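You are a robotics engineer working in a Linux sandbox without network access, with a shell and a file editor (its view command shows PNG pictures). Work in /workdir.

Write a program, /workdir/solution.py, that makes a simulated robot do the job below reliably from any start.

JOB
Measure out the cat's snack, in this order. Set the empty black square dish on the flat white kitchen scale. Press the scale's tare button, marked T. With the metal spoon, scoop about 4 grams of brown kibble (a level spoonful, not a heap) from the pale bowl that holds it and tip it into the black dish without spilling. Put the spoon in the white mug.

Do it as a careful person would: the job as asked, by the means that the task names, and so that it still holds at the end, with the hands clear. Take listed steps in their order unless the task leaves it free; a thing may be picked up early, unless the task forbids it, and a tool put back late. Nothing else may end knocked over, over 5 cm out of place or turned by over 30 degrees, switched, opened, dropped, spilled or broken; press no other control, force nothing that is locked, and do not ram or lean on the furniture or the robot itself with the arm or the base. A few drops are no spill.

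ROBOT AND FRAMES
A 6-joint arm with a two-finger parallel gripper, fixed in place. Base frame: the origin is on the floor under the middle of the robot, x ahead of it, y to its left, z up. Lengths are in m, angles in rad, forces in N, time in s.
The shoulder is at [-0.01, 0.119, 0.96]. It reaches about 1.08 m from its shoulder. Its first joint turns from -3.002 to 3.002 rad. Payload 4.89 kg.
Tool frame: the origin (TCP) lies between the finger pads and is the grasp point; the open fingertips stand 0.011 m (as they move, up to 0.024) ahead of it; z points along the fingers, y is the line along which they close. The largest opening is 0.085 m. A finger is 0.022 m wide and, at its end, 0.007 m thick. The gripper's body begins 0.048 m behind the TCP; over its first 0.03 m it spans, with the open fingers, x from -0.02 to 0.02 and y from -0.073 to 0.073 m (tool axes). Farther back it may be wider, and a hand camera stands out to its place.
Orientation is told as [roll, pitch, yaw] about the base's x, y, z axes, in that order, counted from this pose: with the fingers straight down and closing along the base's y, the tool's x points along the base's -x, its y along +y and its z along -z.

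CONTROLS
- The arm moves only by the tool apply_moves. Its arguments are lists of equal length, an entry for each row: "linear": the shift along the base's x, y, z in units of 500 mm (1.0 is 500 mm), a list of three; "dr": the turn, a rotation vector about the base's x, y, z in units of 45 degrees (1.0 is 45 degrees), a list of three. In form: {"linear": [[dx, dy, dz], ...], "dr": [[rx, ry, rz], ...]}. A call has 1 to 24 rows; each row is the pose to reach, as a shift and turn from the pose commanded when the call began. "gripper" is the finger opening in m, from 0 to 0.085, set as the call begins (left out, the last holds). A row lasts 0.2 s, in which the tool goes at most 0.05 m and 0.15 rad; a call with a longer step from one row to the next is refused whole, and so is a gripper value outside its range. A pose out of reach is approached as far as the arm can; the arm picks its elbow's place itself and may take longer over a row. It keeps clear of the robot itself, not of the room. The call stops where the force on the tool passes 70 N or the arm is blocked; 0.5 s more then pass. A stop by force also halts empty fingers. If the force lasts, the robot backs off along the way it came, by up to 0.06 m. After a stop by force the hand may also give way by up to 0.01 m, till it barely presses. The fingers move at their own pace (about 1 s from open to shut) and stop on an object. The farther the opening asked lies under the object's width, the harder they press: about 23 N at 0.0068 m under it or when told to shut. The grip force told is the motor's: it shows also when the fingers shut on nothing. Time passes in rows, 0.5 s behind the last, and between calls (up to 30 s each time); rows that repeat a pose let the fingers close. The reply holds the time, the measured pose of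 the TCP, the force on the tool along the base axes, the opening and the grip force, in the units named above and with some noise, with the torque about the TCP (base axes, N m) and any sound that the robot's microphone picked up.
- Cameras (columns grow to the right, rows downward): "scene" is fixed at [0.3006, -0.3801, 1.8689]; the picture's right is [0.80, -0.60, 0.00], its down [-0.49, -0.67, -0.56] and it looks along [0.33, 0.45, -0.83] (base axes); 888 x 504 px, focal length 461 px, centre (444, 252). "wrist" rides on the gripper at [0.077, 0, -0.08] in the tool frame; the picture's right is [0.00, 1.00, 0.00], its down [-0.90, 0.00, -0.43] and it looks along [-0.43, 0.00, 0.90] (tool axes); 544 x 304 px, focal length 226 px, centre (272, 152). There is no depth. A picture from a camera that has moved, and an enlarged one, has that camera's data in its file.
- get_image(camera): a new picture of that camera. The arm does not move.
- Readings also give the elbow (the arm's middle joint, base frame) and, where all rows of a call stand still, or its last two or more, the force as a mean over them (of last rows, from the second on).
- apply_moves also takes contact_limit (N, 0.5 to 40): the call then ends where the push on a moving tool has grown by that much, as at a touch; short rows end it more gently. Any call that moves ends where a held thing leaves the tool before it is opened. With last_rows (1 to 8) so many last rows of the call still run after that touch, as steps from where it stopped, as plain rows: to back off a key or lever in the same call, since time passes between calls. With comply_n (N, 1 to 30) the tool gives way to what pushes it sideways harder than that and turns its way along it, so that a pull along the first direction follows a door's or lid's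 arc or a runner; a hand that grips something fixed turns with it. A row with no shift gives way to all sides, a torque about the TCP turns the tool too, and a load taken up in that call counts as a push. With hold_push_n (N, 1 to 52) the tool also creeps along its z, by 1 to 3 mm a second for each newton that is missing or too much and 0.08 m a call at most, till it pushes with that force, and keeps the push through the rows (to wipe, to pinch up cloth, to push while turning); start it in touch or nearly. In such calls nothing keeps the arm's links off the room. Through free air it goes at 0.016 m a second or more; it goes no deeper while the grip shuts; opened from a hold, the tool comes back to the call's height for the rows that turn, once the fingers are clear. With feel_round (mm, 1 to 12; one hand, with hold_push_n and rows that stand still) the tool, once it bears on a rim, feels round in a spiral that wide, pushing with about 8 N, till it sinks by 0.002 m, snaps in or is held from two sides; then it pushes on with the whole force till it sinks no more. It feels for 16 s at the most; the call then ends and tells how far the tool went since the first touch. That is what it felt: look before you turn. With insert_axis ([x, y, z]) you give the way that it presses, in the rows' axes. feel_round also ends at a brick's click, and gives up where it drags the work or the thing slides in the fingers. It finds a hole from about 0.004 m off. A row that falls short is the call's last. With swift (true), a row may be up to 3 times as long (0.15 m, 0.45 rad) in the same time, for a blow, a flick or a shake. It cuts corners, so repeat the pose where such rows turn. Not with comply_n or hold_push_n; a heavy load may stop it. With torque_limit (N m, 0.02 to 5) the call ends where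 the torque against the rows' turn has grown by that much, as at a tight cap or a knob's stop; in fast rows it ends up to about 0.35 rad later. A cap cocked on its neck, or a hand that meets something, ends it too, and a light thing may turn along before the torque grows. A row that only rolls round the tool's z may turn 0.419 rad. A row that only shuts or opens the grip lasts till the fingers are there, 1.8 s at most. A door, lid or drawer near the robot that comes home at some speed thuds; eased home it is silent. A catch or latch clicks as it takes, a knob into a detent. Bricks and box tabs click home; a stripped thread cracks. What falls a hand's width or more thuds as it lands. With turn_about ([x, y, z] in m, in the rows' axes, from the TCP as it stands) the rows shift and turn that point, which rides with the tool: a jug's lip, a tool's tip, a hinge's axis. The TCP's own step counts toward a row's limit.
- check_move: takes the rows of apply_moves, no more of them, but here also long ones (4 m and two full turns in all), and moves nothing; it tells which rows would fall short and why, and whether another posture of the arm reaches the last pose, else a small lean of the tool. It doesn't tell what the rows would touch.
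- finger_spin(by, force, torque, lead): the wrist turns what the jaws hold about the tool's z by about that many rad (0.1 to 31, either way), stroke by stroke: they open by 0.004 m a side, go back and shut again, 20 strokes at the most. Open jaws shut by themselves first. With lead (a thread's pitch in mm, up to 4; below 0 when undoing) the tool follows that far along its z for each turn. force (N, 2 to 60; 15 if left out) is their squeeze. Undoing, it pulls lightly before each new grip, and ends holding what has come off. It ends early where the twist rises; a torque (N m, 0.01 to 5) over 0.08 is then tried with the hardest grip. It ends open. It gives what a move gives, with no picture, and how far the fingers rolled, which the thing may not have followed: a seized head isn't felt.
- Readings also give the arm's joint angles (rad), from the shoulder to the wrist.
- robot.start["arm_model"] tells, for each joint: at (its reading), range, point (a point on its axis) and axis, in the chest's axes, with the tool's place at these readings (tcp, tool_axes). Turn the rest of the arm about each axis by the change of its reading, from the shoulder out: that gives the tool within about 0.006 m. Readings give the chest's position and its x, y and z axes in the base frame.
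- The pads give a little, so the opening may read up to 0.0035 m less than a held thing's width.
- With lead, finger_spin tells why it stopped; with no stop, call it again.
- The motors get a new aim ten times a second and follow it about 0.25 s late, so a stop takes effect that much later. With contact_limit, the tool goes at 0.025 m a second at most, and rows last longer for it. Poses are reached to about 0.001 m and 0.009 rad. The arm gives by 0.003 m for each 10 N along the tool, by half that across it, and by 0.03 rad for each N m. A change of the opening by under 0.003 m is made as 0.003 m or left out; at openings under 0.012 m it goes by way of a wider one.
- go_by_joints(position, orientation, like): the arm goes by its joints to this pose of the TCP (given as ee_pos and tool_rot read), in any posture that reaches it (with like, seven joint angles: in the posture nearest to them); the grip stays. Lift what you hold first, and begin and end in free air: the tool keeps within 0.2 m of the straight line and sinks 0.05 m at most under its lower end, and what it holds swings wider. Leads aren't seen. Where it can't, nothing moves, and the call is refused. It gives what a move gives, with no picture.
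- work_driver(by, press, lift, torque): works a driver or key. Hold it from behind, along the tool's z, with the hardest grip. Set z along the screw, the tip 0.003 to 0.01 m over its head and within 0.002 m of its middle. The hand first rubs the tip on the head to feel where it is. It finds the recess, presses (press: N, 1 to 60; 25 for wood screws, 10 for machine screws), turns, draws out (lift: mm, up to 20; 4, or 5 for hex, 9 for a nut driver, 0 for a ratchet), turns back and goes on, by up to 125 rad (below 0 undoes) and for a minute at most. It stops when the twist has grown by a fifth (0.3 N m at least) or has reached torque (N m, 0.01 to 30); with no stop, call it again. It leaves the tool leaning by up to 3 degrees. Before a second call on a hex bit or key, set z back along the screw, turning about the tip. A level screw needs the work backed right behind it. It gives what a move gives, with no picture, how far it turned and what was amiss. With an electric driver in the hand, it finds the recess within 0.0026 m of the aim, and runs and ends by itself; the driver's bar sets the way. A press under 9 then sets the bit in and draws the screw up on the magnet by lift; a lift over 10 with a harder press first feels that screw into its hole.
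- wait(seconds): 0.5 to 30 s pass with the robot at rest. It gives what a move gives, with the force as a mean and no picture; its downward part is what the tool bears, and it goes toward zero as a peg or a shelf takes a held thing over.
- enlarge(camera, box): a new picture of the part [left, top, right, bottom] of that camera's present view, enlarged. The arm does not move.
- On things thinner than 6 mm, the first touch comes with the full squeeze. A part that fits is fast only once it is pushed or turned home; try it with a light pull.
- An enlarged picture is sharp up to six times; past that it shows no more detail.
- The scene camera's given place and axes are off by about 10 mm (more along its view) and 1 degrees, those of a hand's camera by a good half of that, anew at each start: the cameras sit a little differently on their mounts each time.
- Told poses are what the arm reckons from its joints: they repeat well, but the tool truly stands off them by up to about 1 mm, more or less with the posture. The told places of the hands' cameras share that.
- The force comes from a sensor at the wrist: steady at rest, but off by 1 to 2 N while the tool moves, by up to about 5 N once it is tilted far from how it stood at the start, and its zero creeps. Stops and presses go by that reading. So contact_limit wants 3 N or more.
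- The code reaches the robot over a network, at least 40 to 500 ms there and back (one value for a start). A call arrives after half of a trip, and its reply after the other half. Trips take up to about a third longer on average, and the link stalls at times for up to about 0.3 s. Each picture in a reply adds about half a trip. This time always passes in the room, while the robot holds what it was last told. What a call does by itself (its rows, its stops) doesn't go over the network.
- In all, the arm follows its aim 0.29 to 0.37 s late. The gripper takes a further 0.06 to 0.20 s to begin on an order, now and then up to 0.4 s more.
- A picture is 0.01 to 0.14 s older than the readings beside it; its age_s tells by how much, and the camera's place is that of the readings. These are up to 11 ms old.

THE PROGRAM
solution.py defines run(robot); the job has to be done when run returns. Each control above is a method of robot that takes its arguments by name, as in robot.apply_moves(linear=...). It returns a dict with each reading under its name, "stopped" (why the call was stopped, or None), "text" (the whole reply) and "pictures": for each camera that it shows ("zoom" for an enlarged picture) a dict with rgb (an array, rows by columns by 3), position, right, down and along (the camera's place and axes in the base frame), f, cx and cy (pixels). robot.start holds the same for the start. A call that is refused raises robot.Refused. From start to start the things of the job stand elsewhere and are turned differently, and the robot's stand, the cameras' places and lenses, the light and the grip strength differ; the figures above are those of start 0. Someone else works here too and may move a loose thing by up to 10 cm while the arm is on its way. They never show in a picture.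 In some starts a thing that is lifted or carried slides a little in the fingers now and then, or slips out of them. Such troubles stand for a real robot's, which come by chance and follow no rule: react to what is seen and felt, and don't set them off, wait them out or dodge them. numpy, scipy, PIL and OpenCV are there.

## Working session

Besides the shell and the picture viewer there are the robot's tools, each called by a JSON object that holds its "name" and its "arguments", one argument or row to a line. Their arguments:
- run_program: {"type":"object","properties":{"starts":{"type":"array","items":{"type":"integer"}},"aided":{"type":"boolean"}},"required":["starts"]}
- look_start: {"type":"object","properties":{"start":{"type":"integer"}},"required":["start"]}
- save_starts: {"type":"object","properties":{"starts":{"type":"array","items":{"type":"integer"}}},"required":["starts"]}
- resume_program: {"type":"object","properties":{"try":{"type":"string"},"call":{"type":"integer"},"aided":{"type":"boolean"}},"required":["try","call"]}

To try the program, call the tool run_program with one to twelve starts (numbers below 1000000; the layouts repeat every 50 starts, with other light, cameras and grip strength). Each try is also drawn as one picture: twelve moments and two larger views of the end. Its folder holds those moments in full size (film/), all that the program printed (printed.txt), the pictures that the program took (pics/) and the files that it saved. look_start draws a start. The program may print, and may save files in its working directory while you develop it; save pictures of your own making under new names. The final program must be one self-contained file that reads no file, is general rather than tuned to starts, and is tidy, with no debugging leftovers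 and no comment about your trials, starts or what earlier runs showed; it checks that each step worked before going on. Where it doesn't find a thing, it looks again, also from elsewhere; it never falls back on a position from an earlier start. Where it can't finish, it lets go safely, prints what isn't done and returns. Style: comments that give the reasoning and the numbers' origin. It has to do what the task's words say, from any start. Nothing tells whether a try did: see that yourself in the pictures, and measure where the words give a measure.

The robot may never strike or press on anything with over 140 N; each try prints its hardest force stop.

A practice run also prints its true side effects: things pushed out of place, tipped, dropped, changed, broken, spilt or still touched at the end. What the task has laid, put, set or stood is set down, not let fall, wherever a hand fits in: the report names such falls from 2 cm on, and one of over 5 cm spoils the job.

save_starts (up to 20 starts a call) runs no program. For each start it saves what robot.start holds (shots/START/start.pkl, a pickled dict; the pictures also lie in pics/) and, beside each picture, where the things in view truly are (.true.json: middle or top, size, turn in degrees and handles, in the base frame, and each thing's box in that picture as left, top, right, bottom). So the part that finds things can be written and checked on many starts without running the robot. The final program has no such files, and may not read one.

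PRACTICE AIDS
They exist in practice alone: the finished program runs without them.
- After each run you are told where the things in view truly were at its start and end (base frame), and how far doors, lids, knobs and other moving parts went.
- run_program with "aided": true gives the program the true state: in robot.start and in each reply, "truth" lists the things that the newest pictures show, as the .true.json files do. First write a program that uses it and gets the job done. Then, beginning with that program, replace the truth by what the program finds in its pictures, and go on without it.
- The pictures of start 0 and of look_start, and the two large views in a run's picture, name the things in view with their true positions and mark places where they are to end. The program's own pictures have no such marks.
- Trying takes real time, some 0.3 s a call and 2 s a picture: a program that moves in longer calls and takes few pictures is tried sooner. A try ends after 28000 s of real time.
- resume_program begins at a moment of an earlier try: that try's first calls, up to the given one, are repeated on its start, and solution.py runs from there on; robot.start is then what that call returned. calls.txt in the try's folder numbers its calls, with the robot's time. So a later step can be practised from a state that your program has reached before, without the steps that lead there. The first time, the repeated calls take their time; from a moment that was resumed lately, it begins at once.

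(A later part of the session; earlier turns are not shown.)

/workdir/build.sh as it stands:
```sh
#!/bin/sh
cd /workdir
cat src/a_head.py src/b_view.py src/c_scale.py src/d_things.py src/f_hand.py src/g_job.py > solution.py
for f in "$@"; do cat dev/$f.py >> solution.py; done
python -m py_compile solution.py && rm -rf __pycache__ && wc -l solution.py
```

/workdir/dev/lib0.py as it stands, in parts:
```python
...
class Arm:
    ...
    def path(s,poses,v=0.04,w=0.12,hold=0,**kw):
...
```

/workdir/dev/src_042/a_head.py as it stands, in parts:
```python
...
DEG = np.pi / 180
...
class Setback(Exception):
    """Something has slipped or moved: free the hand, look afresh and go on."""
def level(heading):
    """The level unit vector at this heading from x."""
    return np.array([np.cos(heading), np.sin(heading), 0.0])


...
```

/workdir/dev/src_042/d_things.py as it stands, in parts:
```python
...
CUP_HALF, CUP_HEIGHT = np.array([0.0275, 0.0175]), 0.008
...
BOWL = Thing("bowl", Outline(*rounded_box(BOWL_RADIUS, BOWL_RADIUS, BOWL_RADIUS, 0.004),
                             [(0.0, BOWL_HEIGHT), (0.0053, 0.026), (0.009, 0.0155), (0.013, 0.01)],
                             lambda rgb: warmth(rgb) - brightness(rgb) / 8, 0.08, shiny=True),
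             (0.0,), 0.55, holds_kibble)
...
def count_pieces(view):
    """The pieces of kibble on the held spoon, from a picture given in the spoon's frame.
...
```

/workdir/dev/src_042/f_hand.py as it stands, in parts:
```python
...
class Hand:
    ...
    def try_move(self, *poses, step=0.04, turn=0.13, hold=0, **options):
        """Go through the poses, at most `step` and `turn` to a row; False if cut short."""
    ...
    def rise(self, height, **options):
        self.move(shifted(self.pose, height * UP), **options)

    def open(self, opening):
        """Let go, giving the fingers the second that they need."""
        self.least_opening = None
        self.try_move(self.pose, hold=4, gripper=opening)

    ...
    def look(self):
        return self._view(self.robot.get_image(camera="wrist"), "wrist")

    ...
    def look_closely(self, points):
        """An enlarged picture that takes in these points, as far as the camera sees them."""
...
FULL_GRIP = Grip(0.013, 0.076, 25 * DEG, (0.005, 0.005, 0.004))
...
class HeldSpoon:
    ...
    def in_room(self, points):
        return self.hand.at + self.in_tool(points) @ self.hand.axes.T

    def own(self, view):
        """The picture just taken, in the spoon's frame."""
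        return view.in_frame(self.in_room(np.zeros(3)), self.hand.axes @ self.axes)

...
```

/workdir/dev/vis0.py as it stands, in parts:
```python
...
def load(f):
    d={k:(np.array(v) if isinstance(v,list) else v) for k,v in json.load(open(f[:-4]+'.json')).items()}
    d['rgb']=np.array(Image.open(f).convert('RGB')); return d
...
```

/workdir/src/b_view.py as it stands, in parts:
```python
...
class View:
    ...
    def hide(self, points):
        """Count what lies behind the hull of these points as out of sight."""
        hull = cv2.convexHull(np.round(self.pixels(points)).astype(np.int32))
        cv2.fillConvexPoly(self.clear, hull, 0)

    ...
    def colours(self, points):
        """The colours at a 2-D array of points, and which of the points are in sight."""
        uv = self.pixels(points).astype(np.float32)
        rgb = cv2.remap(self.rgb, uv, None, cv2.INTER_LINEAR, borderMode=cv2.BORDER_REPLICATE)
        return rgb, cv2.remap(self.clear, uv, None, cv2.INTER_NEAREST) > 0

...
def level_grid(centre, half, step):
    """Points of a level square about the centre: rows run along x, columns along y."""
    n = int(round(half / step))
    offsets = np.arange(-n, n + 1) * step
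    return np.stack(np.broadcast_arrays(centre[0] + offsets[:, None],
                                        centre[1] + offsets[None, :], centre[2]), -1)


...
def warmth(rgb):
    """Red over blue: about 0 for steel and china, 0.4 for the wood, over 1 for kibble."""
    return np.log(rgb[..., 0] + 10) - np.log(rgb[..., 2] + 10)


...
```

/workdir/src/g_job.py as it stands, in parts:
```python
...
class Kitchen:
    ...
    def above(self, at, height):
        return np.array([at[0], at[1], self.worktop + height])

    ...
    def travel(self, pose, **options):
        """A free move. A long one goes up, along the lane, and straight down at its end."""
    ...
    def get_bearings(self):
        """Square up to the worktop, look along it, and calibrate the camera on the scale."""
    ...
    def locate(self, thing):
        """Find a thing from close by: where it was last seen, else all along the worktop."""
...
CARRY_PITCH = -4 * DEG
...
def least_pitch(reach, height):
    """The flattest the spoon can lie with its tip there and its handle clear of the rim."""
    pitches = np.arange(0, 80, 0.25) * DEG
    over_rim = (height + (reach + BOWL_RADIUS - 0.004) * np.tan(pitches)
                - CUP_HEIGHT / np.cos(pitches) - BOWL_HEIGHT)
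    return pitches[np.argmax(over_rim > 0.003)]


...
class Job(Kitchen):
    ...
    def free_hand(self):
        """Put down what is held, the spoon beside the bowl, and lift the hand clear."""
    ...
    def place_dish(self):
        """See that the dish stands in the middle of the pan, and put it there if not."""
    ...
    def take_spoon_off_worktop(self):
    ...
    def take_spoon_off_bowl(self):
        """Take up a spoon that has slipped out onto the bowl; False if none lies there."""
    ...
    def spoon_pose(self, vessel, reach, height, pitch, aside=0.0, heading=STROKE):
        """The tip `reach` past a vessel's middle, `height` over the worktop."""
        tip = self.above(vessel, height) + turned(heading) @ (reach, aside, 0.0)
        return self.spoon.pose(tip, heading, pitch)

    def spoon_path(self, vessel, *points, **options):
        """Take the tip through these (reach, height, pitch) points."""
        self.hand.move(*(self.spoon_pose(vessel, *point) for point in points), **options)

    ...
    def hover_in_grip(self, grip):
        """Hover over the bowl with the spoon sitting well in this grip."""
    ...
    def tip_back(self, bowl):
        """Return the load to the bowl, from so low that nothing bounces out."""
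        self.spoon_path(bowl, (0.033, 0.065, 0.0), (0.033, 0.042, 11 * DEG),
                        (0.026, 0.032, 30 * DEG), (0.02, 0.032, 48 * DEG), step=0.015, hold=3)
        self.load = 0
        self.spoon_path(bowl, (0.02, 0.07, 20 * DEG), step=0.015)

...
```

View /workdir/view/r45_display.png

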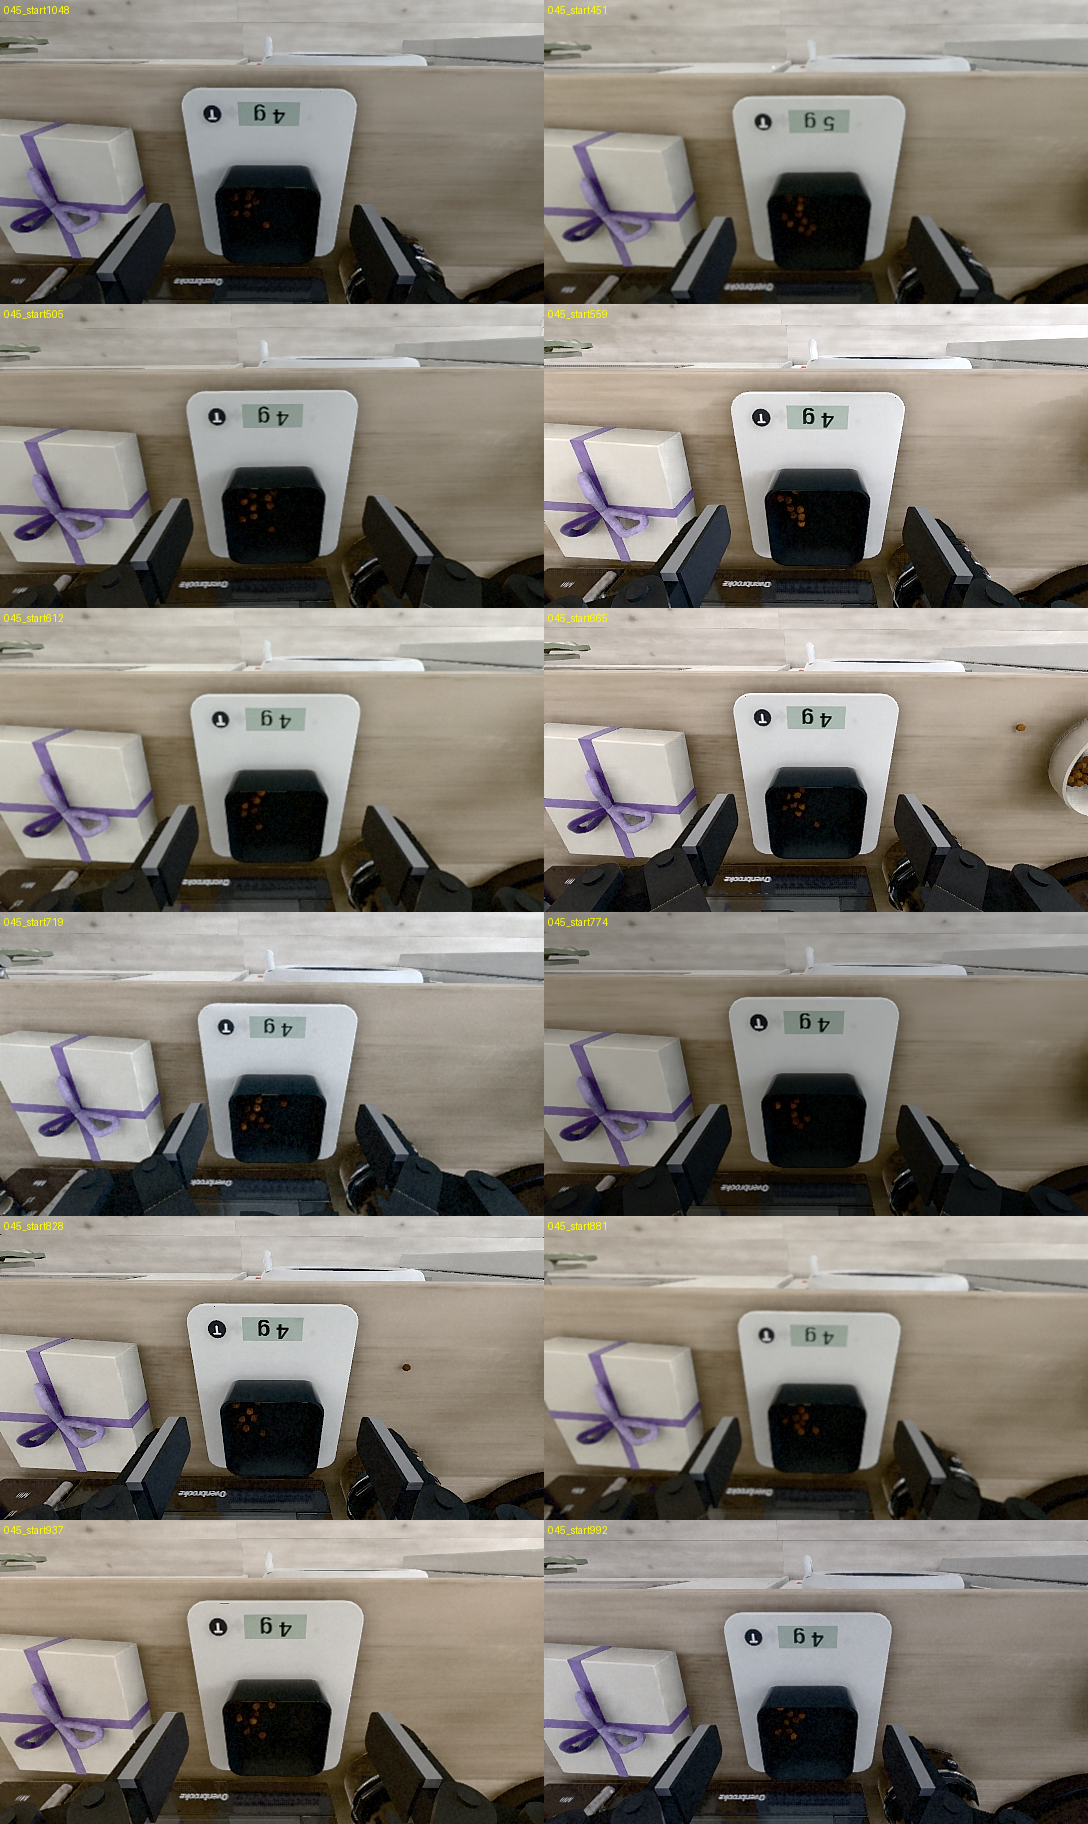

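View /workdir/view/r45_mug.png

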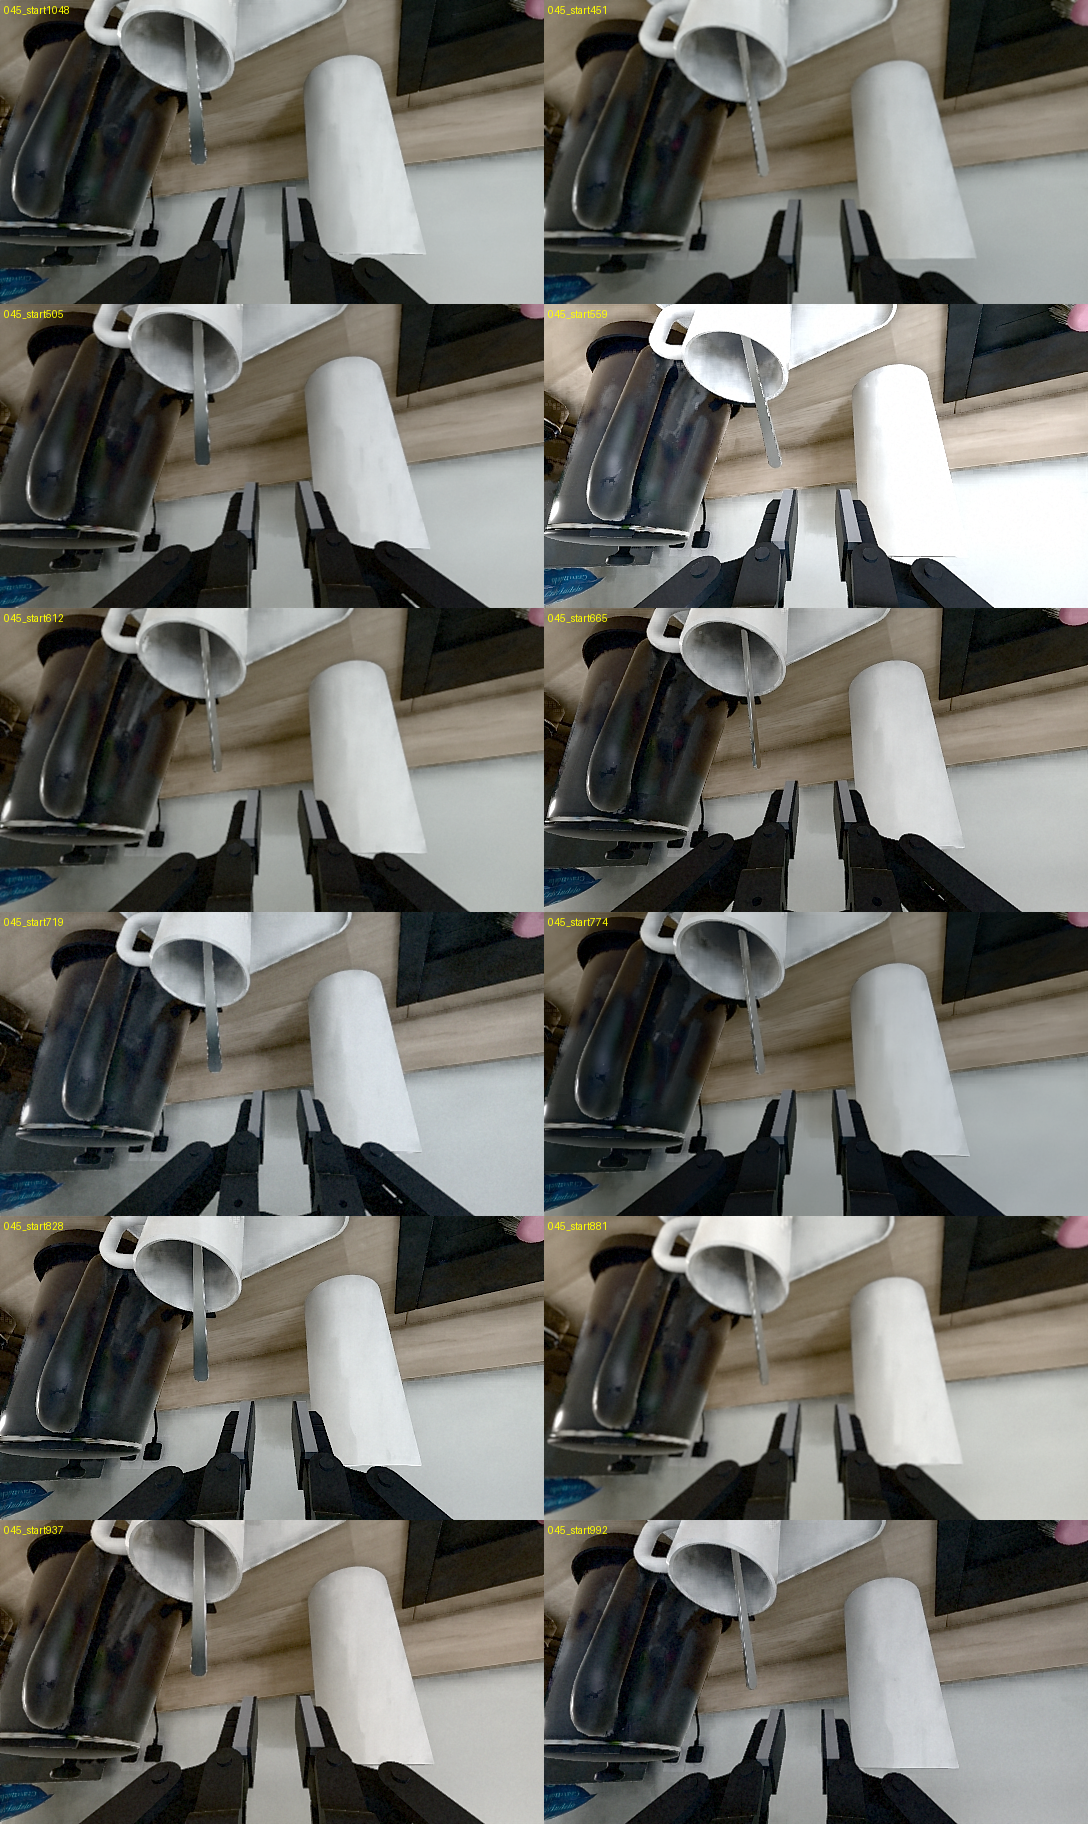

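```bash
cd /workdir; for r in 665 828; do echo == $r; python - <<EOF
import glob,json,sys
sys.path.insert(0,'dev')
import numpy as np
for f in sorted(glob.glob('runs/045_start$r/pics/*.json'))[22:]:
    d=json.load(open(f)); print(f[-15:-5].strip('/s'),np.round(d['position'],3),round(d['f']),end=' | ')
print()
EOF
done; awk '{printf "%s:%s:%s ", $1,$2,$4}' runs/045_start665/calls.txt | cut -c1200-5000
```

```text
== 665
060_wrist [0.562 0.067 1.15 ] 226 | 063_wrist [0.548 0.34  1.206] 226 | 065_wrist [0.565 0.393 1.182] 226 | 070_wrist [0.607 0.467 1.04 ] 226 | 075_zoom [0.608 0.467 1.014] 429 | 088_zoom [0.606 0.177 1.062] 458 | 092_wrist [0.606 0.094 1.12 ] 226 | 093_zoom [0.606 0.094 1.12 ] 458 | 099_zoom [0.606 0.084 1.103] 461 | 104_wrist [0.606 0.095 1.12 ] 226 | 105_zoom [0.606 0.095 1.12 ] 456 | 111_zoom [0.605 0.083 1.103] 462 | 116_wrist [0.606 0.095 1.12 ] 226 | 117_zoom [0.606 0.095 1.12 ] 456 | 123_zoom [0.605 0.084 1.104] 462 | 127_wrist [0.607 0.095 1.12 ] 226 | 128_zoom [0.607 0.095 1.12 ] 456 | 134_zoom [0.605 0.084 1.103] 462 | 139_wrist [0.605 0.093 1.12 ] 226 | 140_zoom [0.605 0.094 1.119] 456 | 146_zoom [0.606 0.084 1.104] 462 | 150_wrist [0.605 0.094 1.12 ] 226 | 151_zoom [0.605 0.094 1.12 ] 456 | 157_zoom [0.605 0.083 1.103] 462 | 160_wrist [ 0.667 -0.224  1.115] 226 | 163_zoom [ 0.638 -0.232  1.119] 710 | 165_wrist [0.606 0.094 1.119] 226 | 166_zoom [0.606 0.093 1.119] 456 | 173_zoom [0.606 0.055 1.07 ] 456 | 176_wrist [0.605 0.124 1.119] 226 | 177_zoom [0.605 0.124 1.119] 456 | 180_zoom [0.63  0.387 1.119] 456 | 182_wrist [0.732 0.456 1.143] 226 | 189_wrist [0.732 0.456 1.142] 226 | 192_wrist [ 0.563 -0.259  1.182] 226 | 194_wrist [ 0.5   -0.261  1.15 ] 226 | 195_zoom [ 0.5   -0.261  1.15 ] 1325 | 
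== 828
062_wrist [0.546 0.14  1.15 ] 226 | 064_wrist [0.549 0.342 1.207] 226 | 067_wrist [0.572 0.371 1.16 ] 226 | 072_wrist [0.599 0.456 1.039] 226 | 077_zoom [0.599 0.456 1.014] 404 | 091_zoom [0.589 0.251 1.061] 422 | 099_wrist [ 0.563 -0.259  1.183] 226 | 102_wrist [0.545 0.141 1.151] 226 | 104_wrist [0.549 0.341 1.207] 226 | 106_wrist [0.546 0.19  1.15 ] 226 | 109_wrist [0.486 0.23  1.15 ] 226 | 111_wrist [0.566 0.14  1.15 ] 226 | 116_zoom [0.578 0.236 1.059] 422 | 121_wrist [0.589 0.174 1.12 ] 226 | 122_zoom [0.588 0.174 1.12 ] 422 | 129_zoom [0.591 0.095 1.07 ] 422 | 132_wrist [0.59  0.164 1.12 ] 226 | 133_zoom [0.59  0.164 1.12 ] 422 | 139_zoom [0.59  0.154 1.104] 426 | 143_wrist [0.589 0.164 1.12 ] 226 | 144_zoom [0.589 0.164 1.12 ] 422 | 150_zoom [0.589 0.153 1.104] 426 | 155_wrist [0.59  0.164 1.12 ] 226 | 156_zoom [0.59  0.164 1.12 ] 422 | 162_zoom [0.589 0.154 1.104] 426 | 166_wrist [0.59  0.164 1.119] 226 | 167_zoom [0.59  0.164 1.119] 422 | 173_zoom [0.59  0.154 1.104] 426 | 177_wrist [ 0.67  -0.226  1.116] 226 | 180_zoom [ 0.641 -0.234  1.119] 675 | 182_wrist [0.59  0.164 1.119] 226 | 183_zoom [0.59  0.164 1.119] 422 | 190_zoom [0.59  0.128 1.071] 419 | 193_wrist [0.59  0.198 1.119] 226 | 194_zoom [0.59  0.198 1.119] 419 | 197_zoom [0.63  0.387 1.119] 418 | 199_wrist [0.727 0.459 1.143] 226 | 206_wrist [0.726 0.458 1.143] 226 | 209_wrist [ 0.563 -0.259  1.183] 226 | 211_wrist [ 0.501 -0.259  1.151] 226 | 212_zoom [ 0.501 -0.259  1.151] 1324 | 
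y_moves 65:107.7:apply_moves 66:109.0:apply_moves 67:111.3:apply_moves 68:113.0:apply_moves 69:114.6:apply_moves 70:117.0:apply_moves 71:117.1:enlarge 72:118.7:apply_moves 73:120.0:apply_moves 74:120.1:get_image 75:120.2:enlarge 76:123.2:apply_moves 77:124.5:apply_moves 78:130.2:apply_moves 79:131.9:apply_moves 80:132.0:enlarge 81:135.3:apply_moves 82:136.8:apply_moves 83:138.1:apply_moves 84:138.2:get_image 85:138.4:enlarge 86:141.3:apply_moves 87:142.6:apply_moves 88:148.1:apply_moves 89:149.8:apply_moves 90:149.9:enlarge 91:153.3:apply_moves 92:154.9:apply_moves 93:156.2:apply_moves 94:156.3:get_image 95:156.4:enlarge 96:159.4:apply_moves 97:160.7:apply_moves 98:166.2:apply_moves 99:167.9:apply_moves 100:168.0:enlarge 101:171.4:apply_moves 102:172.9:apply_moves 103:174.2:apply_moves 104:174.3:get_image 105:174.4:enlarge 106:177.4:apply_moves 107:178.7:apply_moves 108:184.2:apply_moves 109:185.9:apply_moves 110:185.9:enlarge 111:189.3:apply_moves 112:190.8:apply_moves 113:192.1:apply_moves 114:192.2:get_image 115:192.4:enlarge 116:195.3:apply_moves 117:196.7:apply_moves 118:202.1:apply_moves 119:203.8:apply_moves 120:203.9:enlarge 121:207.3:apply_moves 122:208.8:apply_moves 123:210.1:apply_moves 124:210.2:get_image 125:210.3:enlarge 126:213.3:apply_moves 127:214.6:apply_moves 128:220.0:apply_moves 129:221.8:apply_moves 130:221.8:enlarge 131:227.0:apply_moves 132:227.1:get_image 133:231.1:apply_moves 134:234.1:apply_moves 135:234.1:enlarge 136:237.7:apply_moves 137:237.8:get_image 138:237.9:enlarge 139:239.5:apply_moves 140:241.8:apply_moves 141:243.5:apply_moves 142:245.6:apply_moves 143:248.1:apply_moves 144:248.2:enlarge 145:249.7:apply_moves 146:251.6:apply_moves 147:251.7:get_image 148:251.9:enlarge 149:257.0:apply_moves 150:257.1:enlarge 151:260.1:apply_moves 152:260.1:get_image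 153:263.9:apply_moves 154:268.6:apply_moves 155:270.7:apply_moves 156:272.6:apply_moves 157:273.9:apply_moves 158:274.0:get_image 159:280.6:apply_moves 160:281.7:apply_moves 161:281.8:get_image 162:284.0:apply_moves 163:284.1:get_image 164:284.2:enlarge 165:285.6:apply_moves 
```

```bash
cd /workdir && cat > dev/t47.py <<'EOF'
import sys,glob
from PIL import Image, ImageDraw
run=sys.argv[1]; ids=sys.argv[2:]
W=Image.new('RGB',(544*3,304*((len(ids)+2)//3)))
for i,k in enumerate(ids):
    f=glob.glob(run+'/pics/%s_*.png'%k)[0]
    im=Image.open(f).convert('RGB').resize((544,304)).point(lambda v:int(255*(v/255)**0.7)); ImageDraw.Draw(im).text((4,4),f[5:],fill=(255,255,0))
    W.paste(im,((i%3)*544,(i//3)*304))
W.save('view/a.png')
EOF
python dev/t47.py runs/045_start665 092 099 104 111 116 123 127 134 139 146 150 157 160 165 176; cp view/a.png view/b.png; python dev/t47.py runs/045_start828 099 102 106 132 139 143 150 155 162 166 173 177
```

```text
(no output)
```

View /workdir/view/b.png

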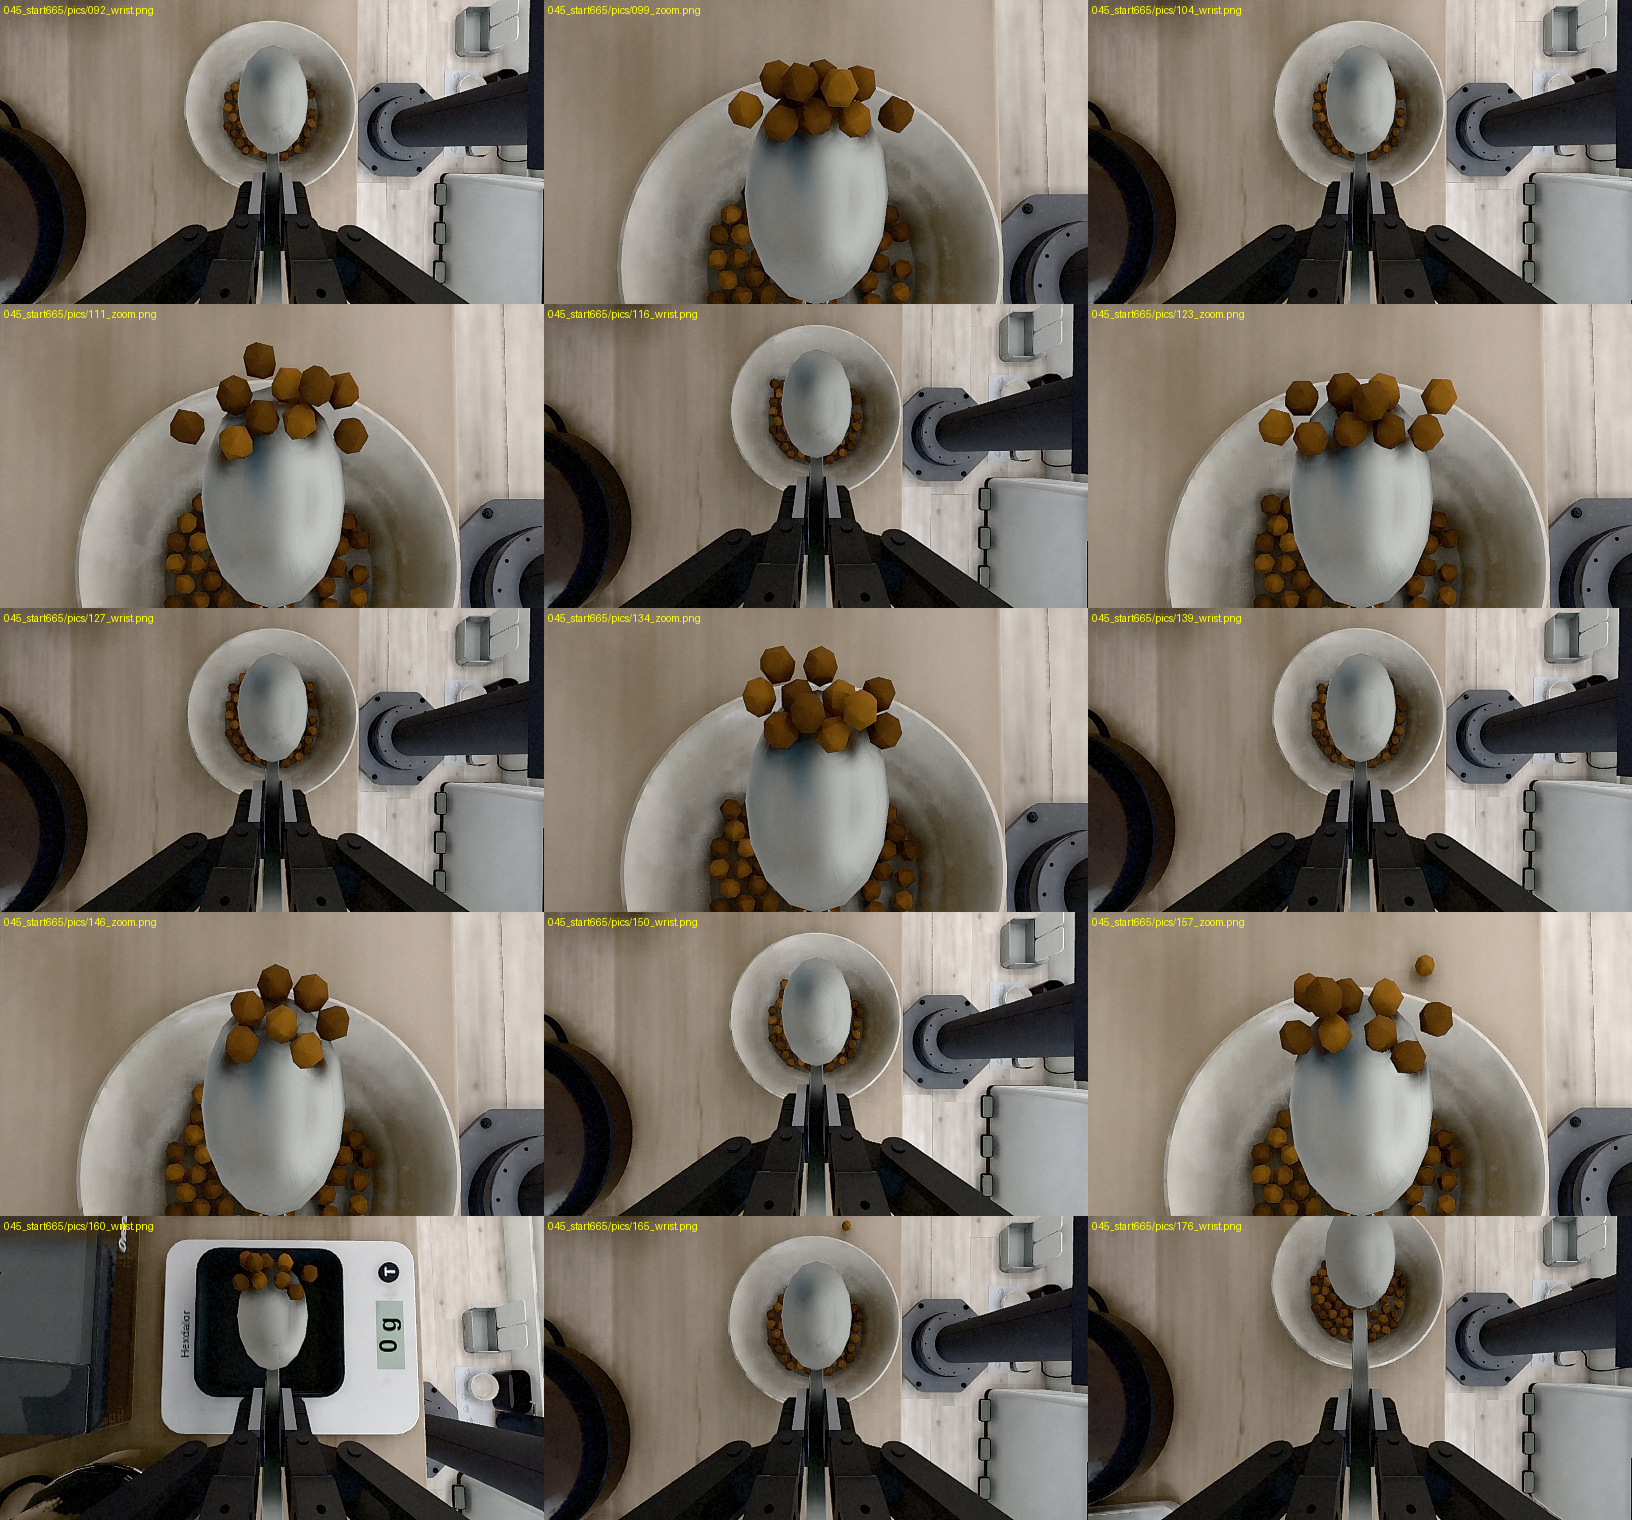

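View /workdir/view/a.png

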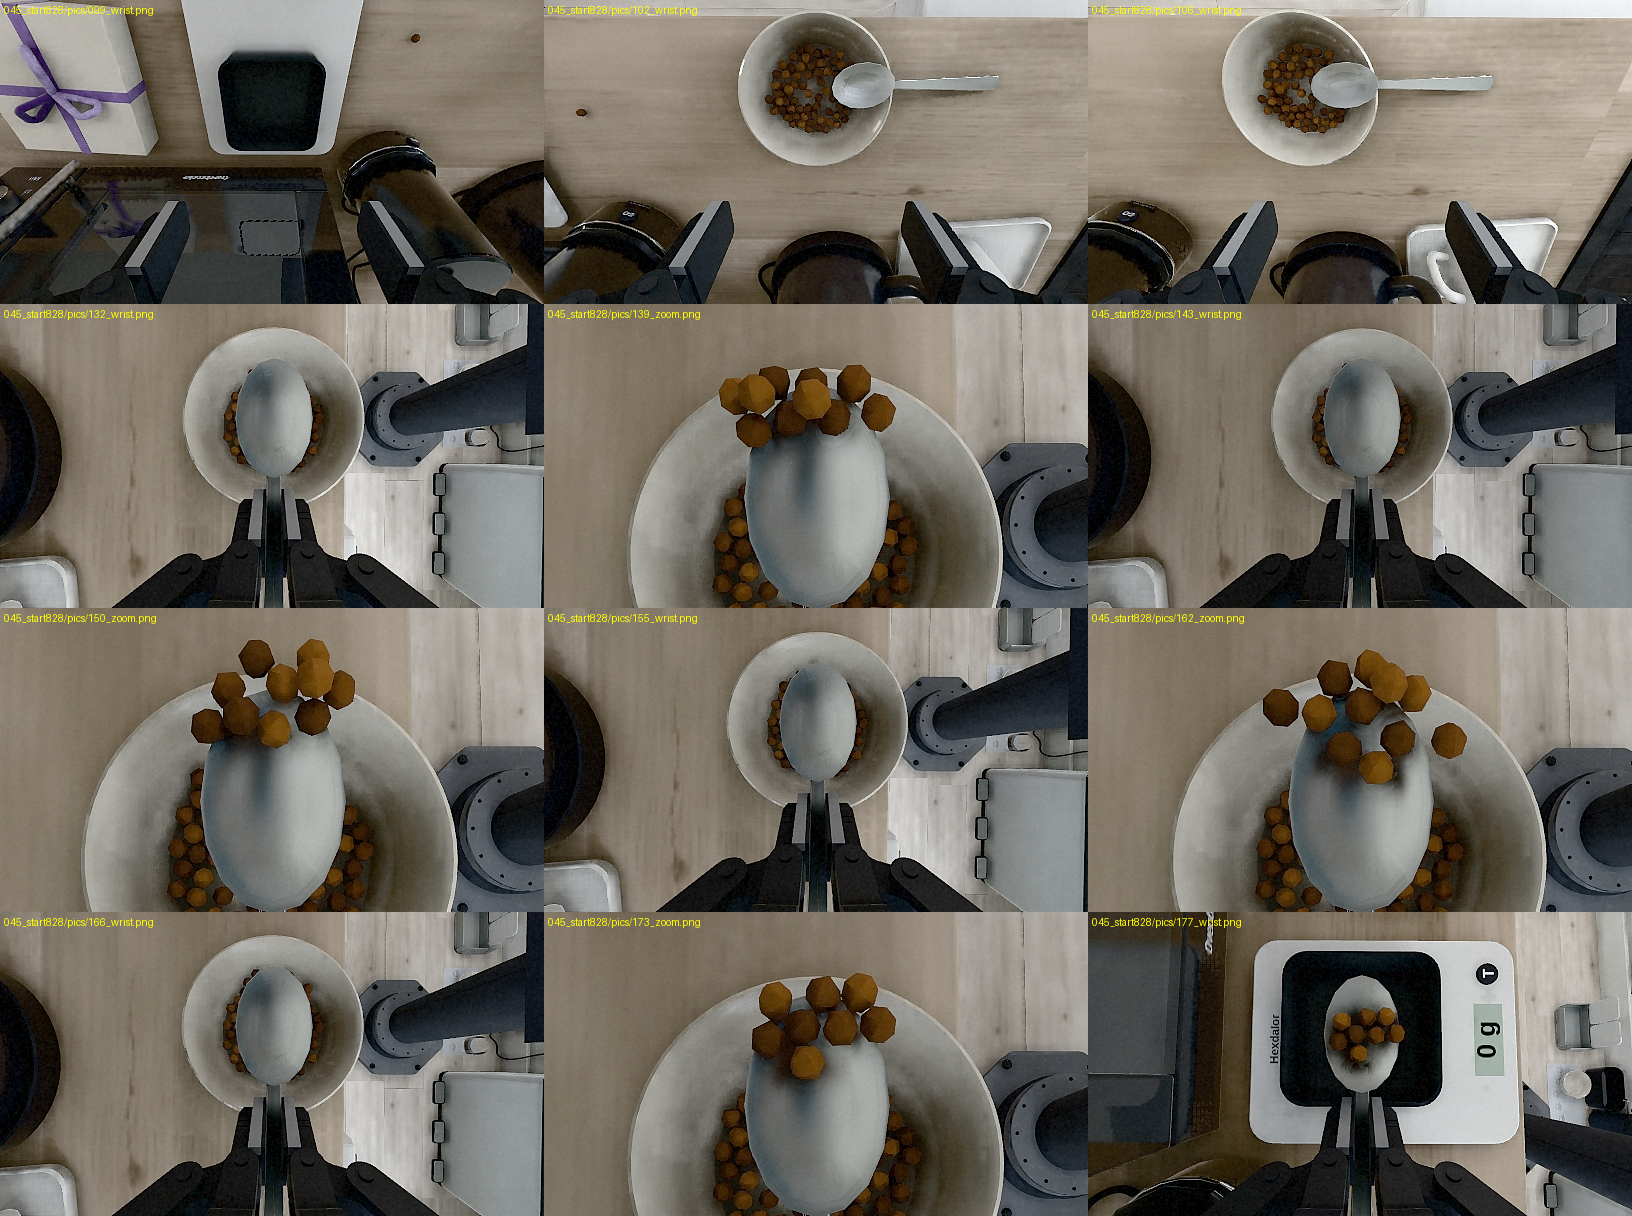

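```bash
cd /workdir && grep -h "^counts" runs/03[0-9]_*/printed.txt runs/04[0-3]_*/printed.txt | tr -d '\n' | sed 's/counts / /g'; echo; python - <<'EOF'
import glob,re,numpy as np
L=[eval(l[7:]) for f in glob.glob('/workdir/runs/0[34]*/printed.txt') for l in open(f) if l.startswith('counts')]
L=[l for l in L if l]
print(len(L),'mean scoops',np.mean([len(l) for l in L]),'first',np.bincount([l[0] for l in L]),np.mean([l[0] for l in L]),np.std([l[0] for l in L]))
EOF
ls dev; python dev/t47.py runs/045_start828 062 067 091 
```

```text
 [9, 9, 3, 5, 10, 7, 2] [5, 11, 8, 9, 3, 6, 3] [1, 0, 1, 2, 0, 0, 1, 0, 1, 0, 1, 1, 0, 0, 2, 2, 1, 2, 2, 0, 1, 1, 1, 0, 1, 2, 1, 2, 0, 2, 0, 1, 0, 0, 1, 0, 0, 1, 2, 2, 1, 1, 1, 1, 0, 1] [4, 10, 3, 16, 8] [10, 9] [7, 11, 12, 5, 12, 9] [5, 9] [9] [6, 7, 14, 9] [10, 8] [6, 9] [3, 9] [11, 7, 7, 11, 9] [8] [9] [9, 2, 3, 3, 3, 2, 3, 2, 3, 3, 3, 3, 3, 3] [7, 13, 7, 13, 3, 5, 4, 9, 1, 5, 3, 3, 4, 1] [9] [7, 9] [8, 3, 3, 1] [10, 9] [] [5, 10, 10, 12, 3, 10, 8] [10, 12, 7, 9] [8] [6, 6, 9] [7, 11, 10, 9] [9] [10, 11, 11, 10, 10, 7, 9] [10, 10, 10, 7, 8] [6, 6, 11, 4, 8] [9] [7, 7, 9] [6, 7, 7, 7, 6, 8] [8] [6, 7, 8] [8] [7, 10, 6, 3, 9] [6, 7, 10, 7, 11, 12, 11, 8] [9] [9] [9] [9] [7, 9] [7, 8] [8, 2] [7, 8] [8]
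47 mean scoops 4.425531914893617 first [ 0  1  0  1  1  3  7  9  7 11  6  1] 7.531914893617022 1.9984149445571218
cal.pkl
cal0.py
collect.py
dropper.py
ds.py
ed.py
exp1.py
exp2.py
expbase.py
faker.py
faker2.py
font.py
geo.py
gmont.py
leantest.py
lib0.py
loads.pkl
m4.npy
mont.py
replay.py
slides.py
solution_045.py
solution_final_a.py
solution_trace_039.py
src_025
src_031
src_033
src_042
summ.py
t1.py
t10.py
t11.py
t12.py
t13.py
t14.py
t15.py
t16.py
t17.py
t18.py
t19.py
t2.py
t20.py
t21.py
t22.py
t23.py
t24.py
t25.py
t26.py
t27.py
t28.py
t29.py
t3.py
t30.py
t31.py
t32.py
t33.py
t34.py
t35.py
t36.py
t37.py
t38.py
t39.py
t4.py
t40.py
t41.py
t42.py
t43.py
t44.py
t45.py
t46.py
t47.py
t5.py
t6.py
t6b.py
t7.py
t8.py
t9.py
trace.py
tri.py
vis0.py
```

View /workdir/view/a.png

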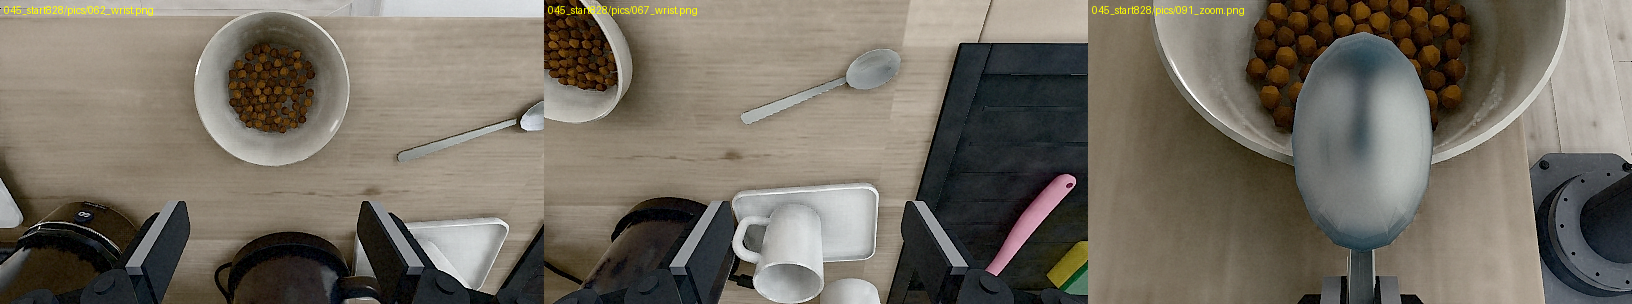

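```bash
cd /workdir && cp -r src dev/src_045 && cat > dev/scooptest.py <<'EOF'


# ---- scoop test (not part of the final program)
import pickle as _pk
ENDS = {
 0: lambda: [(0.056, 0.034, least_pitch(0.056, 0.034)), (0.046, 0.048, 3 * DEG), (0.038, 0.088, CARRY_PITCH)],
 1: lambda: [(0.055, 0.029, least_pitch(0.055, 0.029)), (0.046, 0.040, least_pitch(0.046, 0.040)), (0.04, 0.05, 2 * DEG), (0.036, 0.088, CARRY_PITCH)],
 2: lambda: [(0.047, 0.035, least_pitch(0.047, 0.035)), (0.04, 0.048, 3 * DEG), (0.036, 0.088, CARRY_PITCH)],
}
def _scoop(self, bowl, start, v):
    floor, steep = 0.0105, 55 * DEG
    way_in = (self.spoon_pose(bowl, start, 0.065, 30 * DEG), self.spoon_pose(bowl, start - 0.002, 0.022, steep))
    if not self.hand.try_move(*way_in, step=0.008, contact_limit=8):
        self.hand.rise(0.05, step=0.02)
        raise Setback("the spoon has swung down in the fingers")
    self.load = 1
    self.spoon_path(bowl, (start, floor, steep), step=0.004)
    along = [(reach, floor, steep + (least_pitch(reach, floor) - steep) * share ** 1.5)
             for share in (0.25, 0.5, 0.75, 1.0) for reach in [start + (0.04 - start) * share]]
    upward = [(reach, height, least_pitch(reach, height)) for reach, height in
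              ((0.0455, 0.0135), (0.0505, 0.0165), (0.0545, 0.024))]
    self.spoon_path(bowl, *along, *upward, *ENDS[v](), step=0.007, turn=0.08, hold=8)
    box = [(x, y, CUP_HEIGHT) for x in (-0.055, 0.02) for y in (-0.035, 0.035)]
    view = self.hand.look_closely(self.spoon.in_room(box))
    view.hide([self.above(bowl, 0.011) + 0.05 * level(a * DEG) for a in range(0, 360, 15)])
    return count_pieces(self.spoon.own(view))
def _strays(self, bowl):
    self.travel(self.spoon_pose(bowl, 0.13, 0.16, 0.0), step=0.045)
    view = self.hand.look()
    grid = level_grid(self.above(bowl, 0.004) + (0, -0.12, 0), 0.16, 0.001)
    rgb, seen = view.colours(grid)
    w = warmth(rgb); w = w - cv2.medianBlur(np.clip(w * 100 + 50, 0, 255).astype(np.uint8), 31) / 100 + 0.5
    ok = (np.hypot(*(grid[..., :2] - bowl[:2]).transpose(2, 0, 1)) > 0.06) & (grid[..., 0] < self.front + 0.14) & (grid[..., 0] > self.front - 0.04) & seen & (grid[..., 1] > self.scale.at[1] + 0.09)
    lab, n = ndimage.label((w > 0.35) & ok)
    return [tuple((grid[lab == i].mean(0)[:2] - bowl[:2]).round(3).tolist()) for i in range(1, n + 1) if 15 < (lab == i).sum() < 200]
def _work(self):
    self.get_bearings()
    log, n, out = [], 0, []
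    for setbacks in range(6):
        try:
            self.place_dish(); self.locate(BOWL)
            if not (setbacks and self.take_spoon_off_bowl()):
                self.take_spoon_off_worktop()
            while n < 24:
                v, start = n % 3, (0.01, -0.002)[n // 3 % 2]
                n += 1
                bowl = self.hover_in_grip(FULL_GRIP)
                count = _scoop(self, bowl, start, v)
                self.tip_back(bowl)
                s = _strays(self, bowl)
                log.append(dict(v=v, start=start, count=count, strays=s, bowl=bowl, slide=self.spoon.slide.copy(), err=self.spoon.height_error))
                _pk.dump(log, open("scoops.pkl", "wb"))
            break
        except Setback as setback:
            print(f"Looking again at {n}: {setback}.")
            self.free_hand()
    self.free_hand()
Job.work = _work
EOF
./build.sh scooptest
```

```text
1617 solution.py
```

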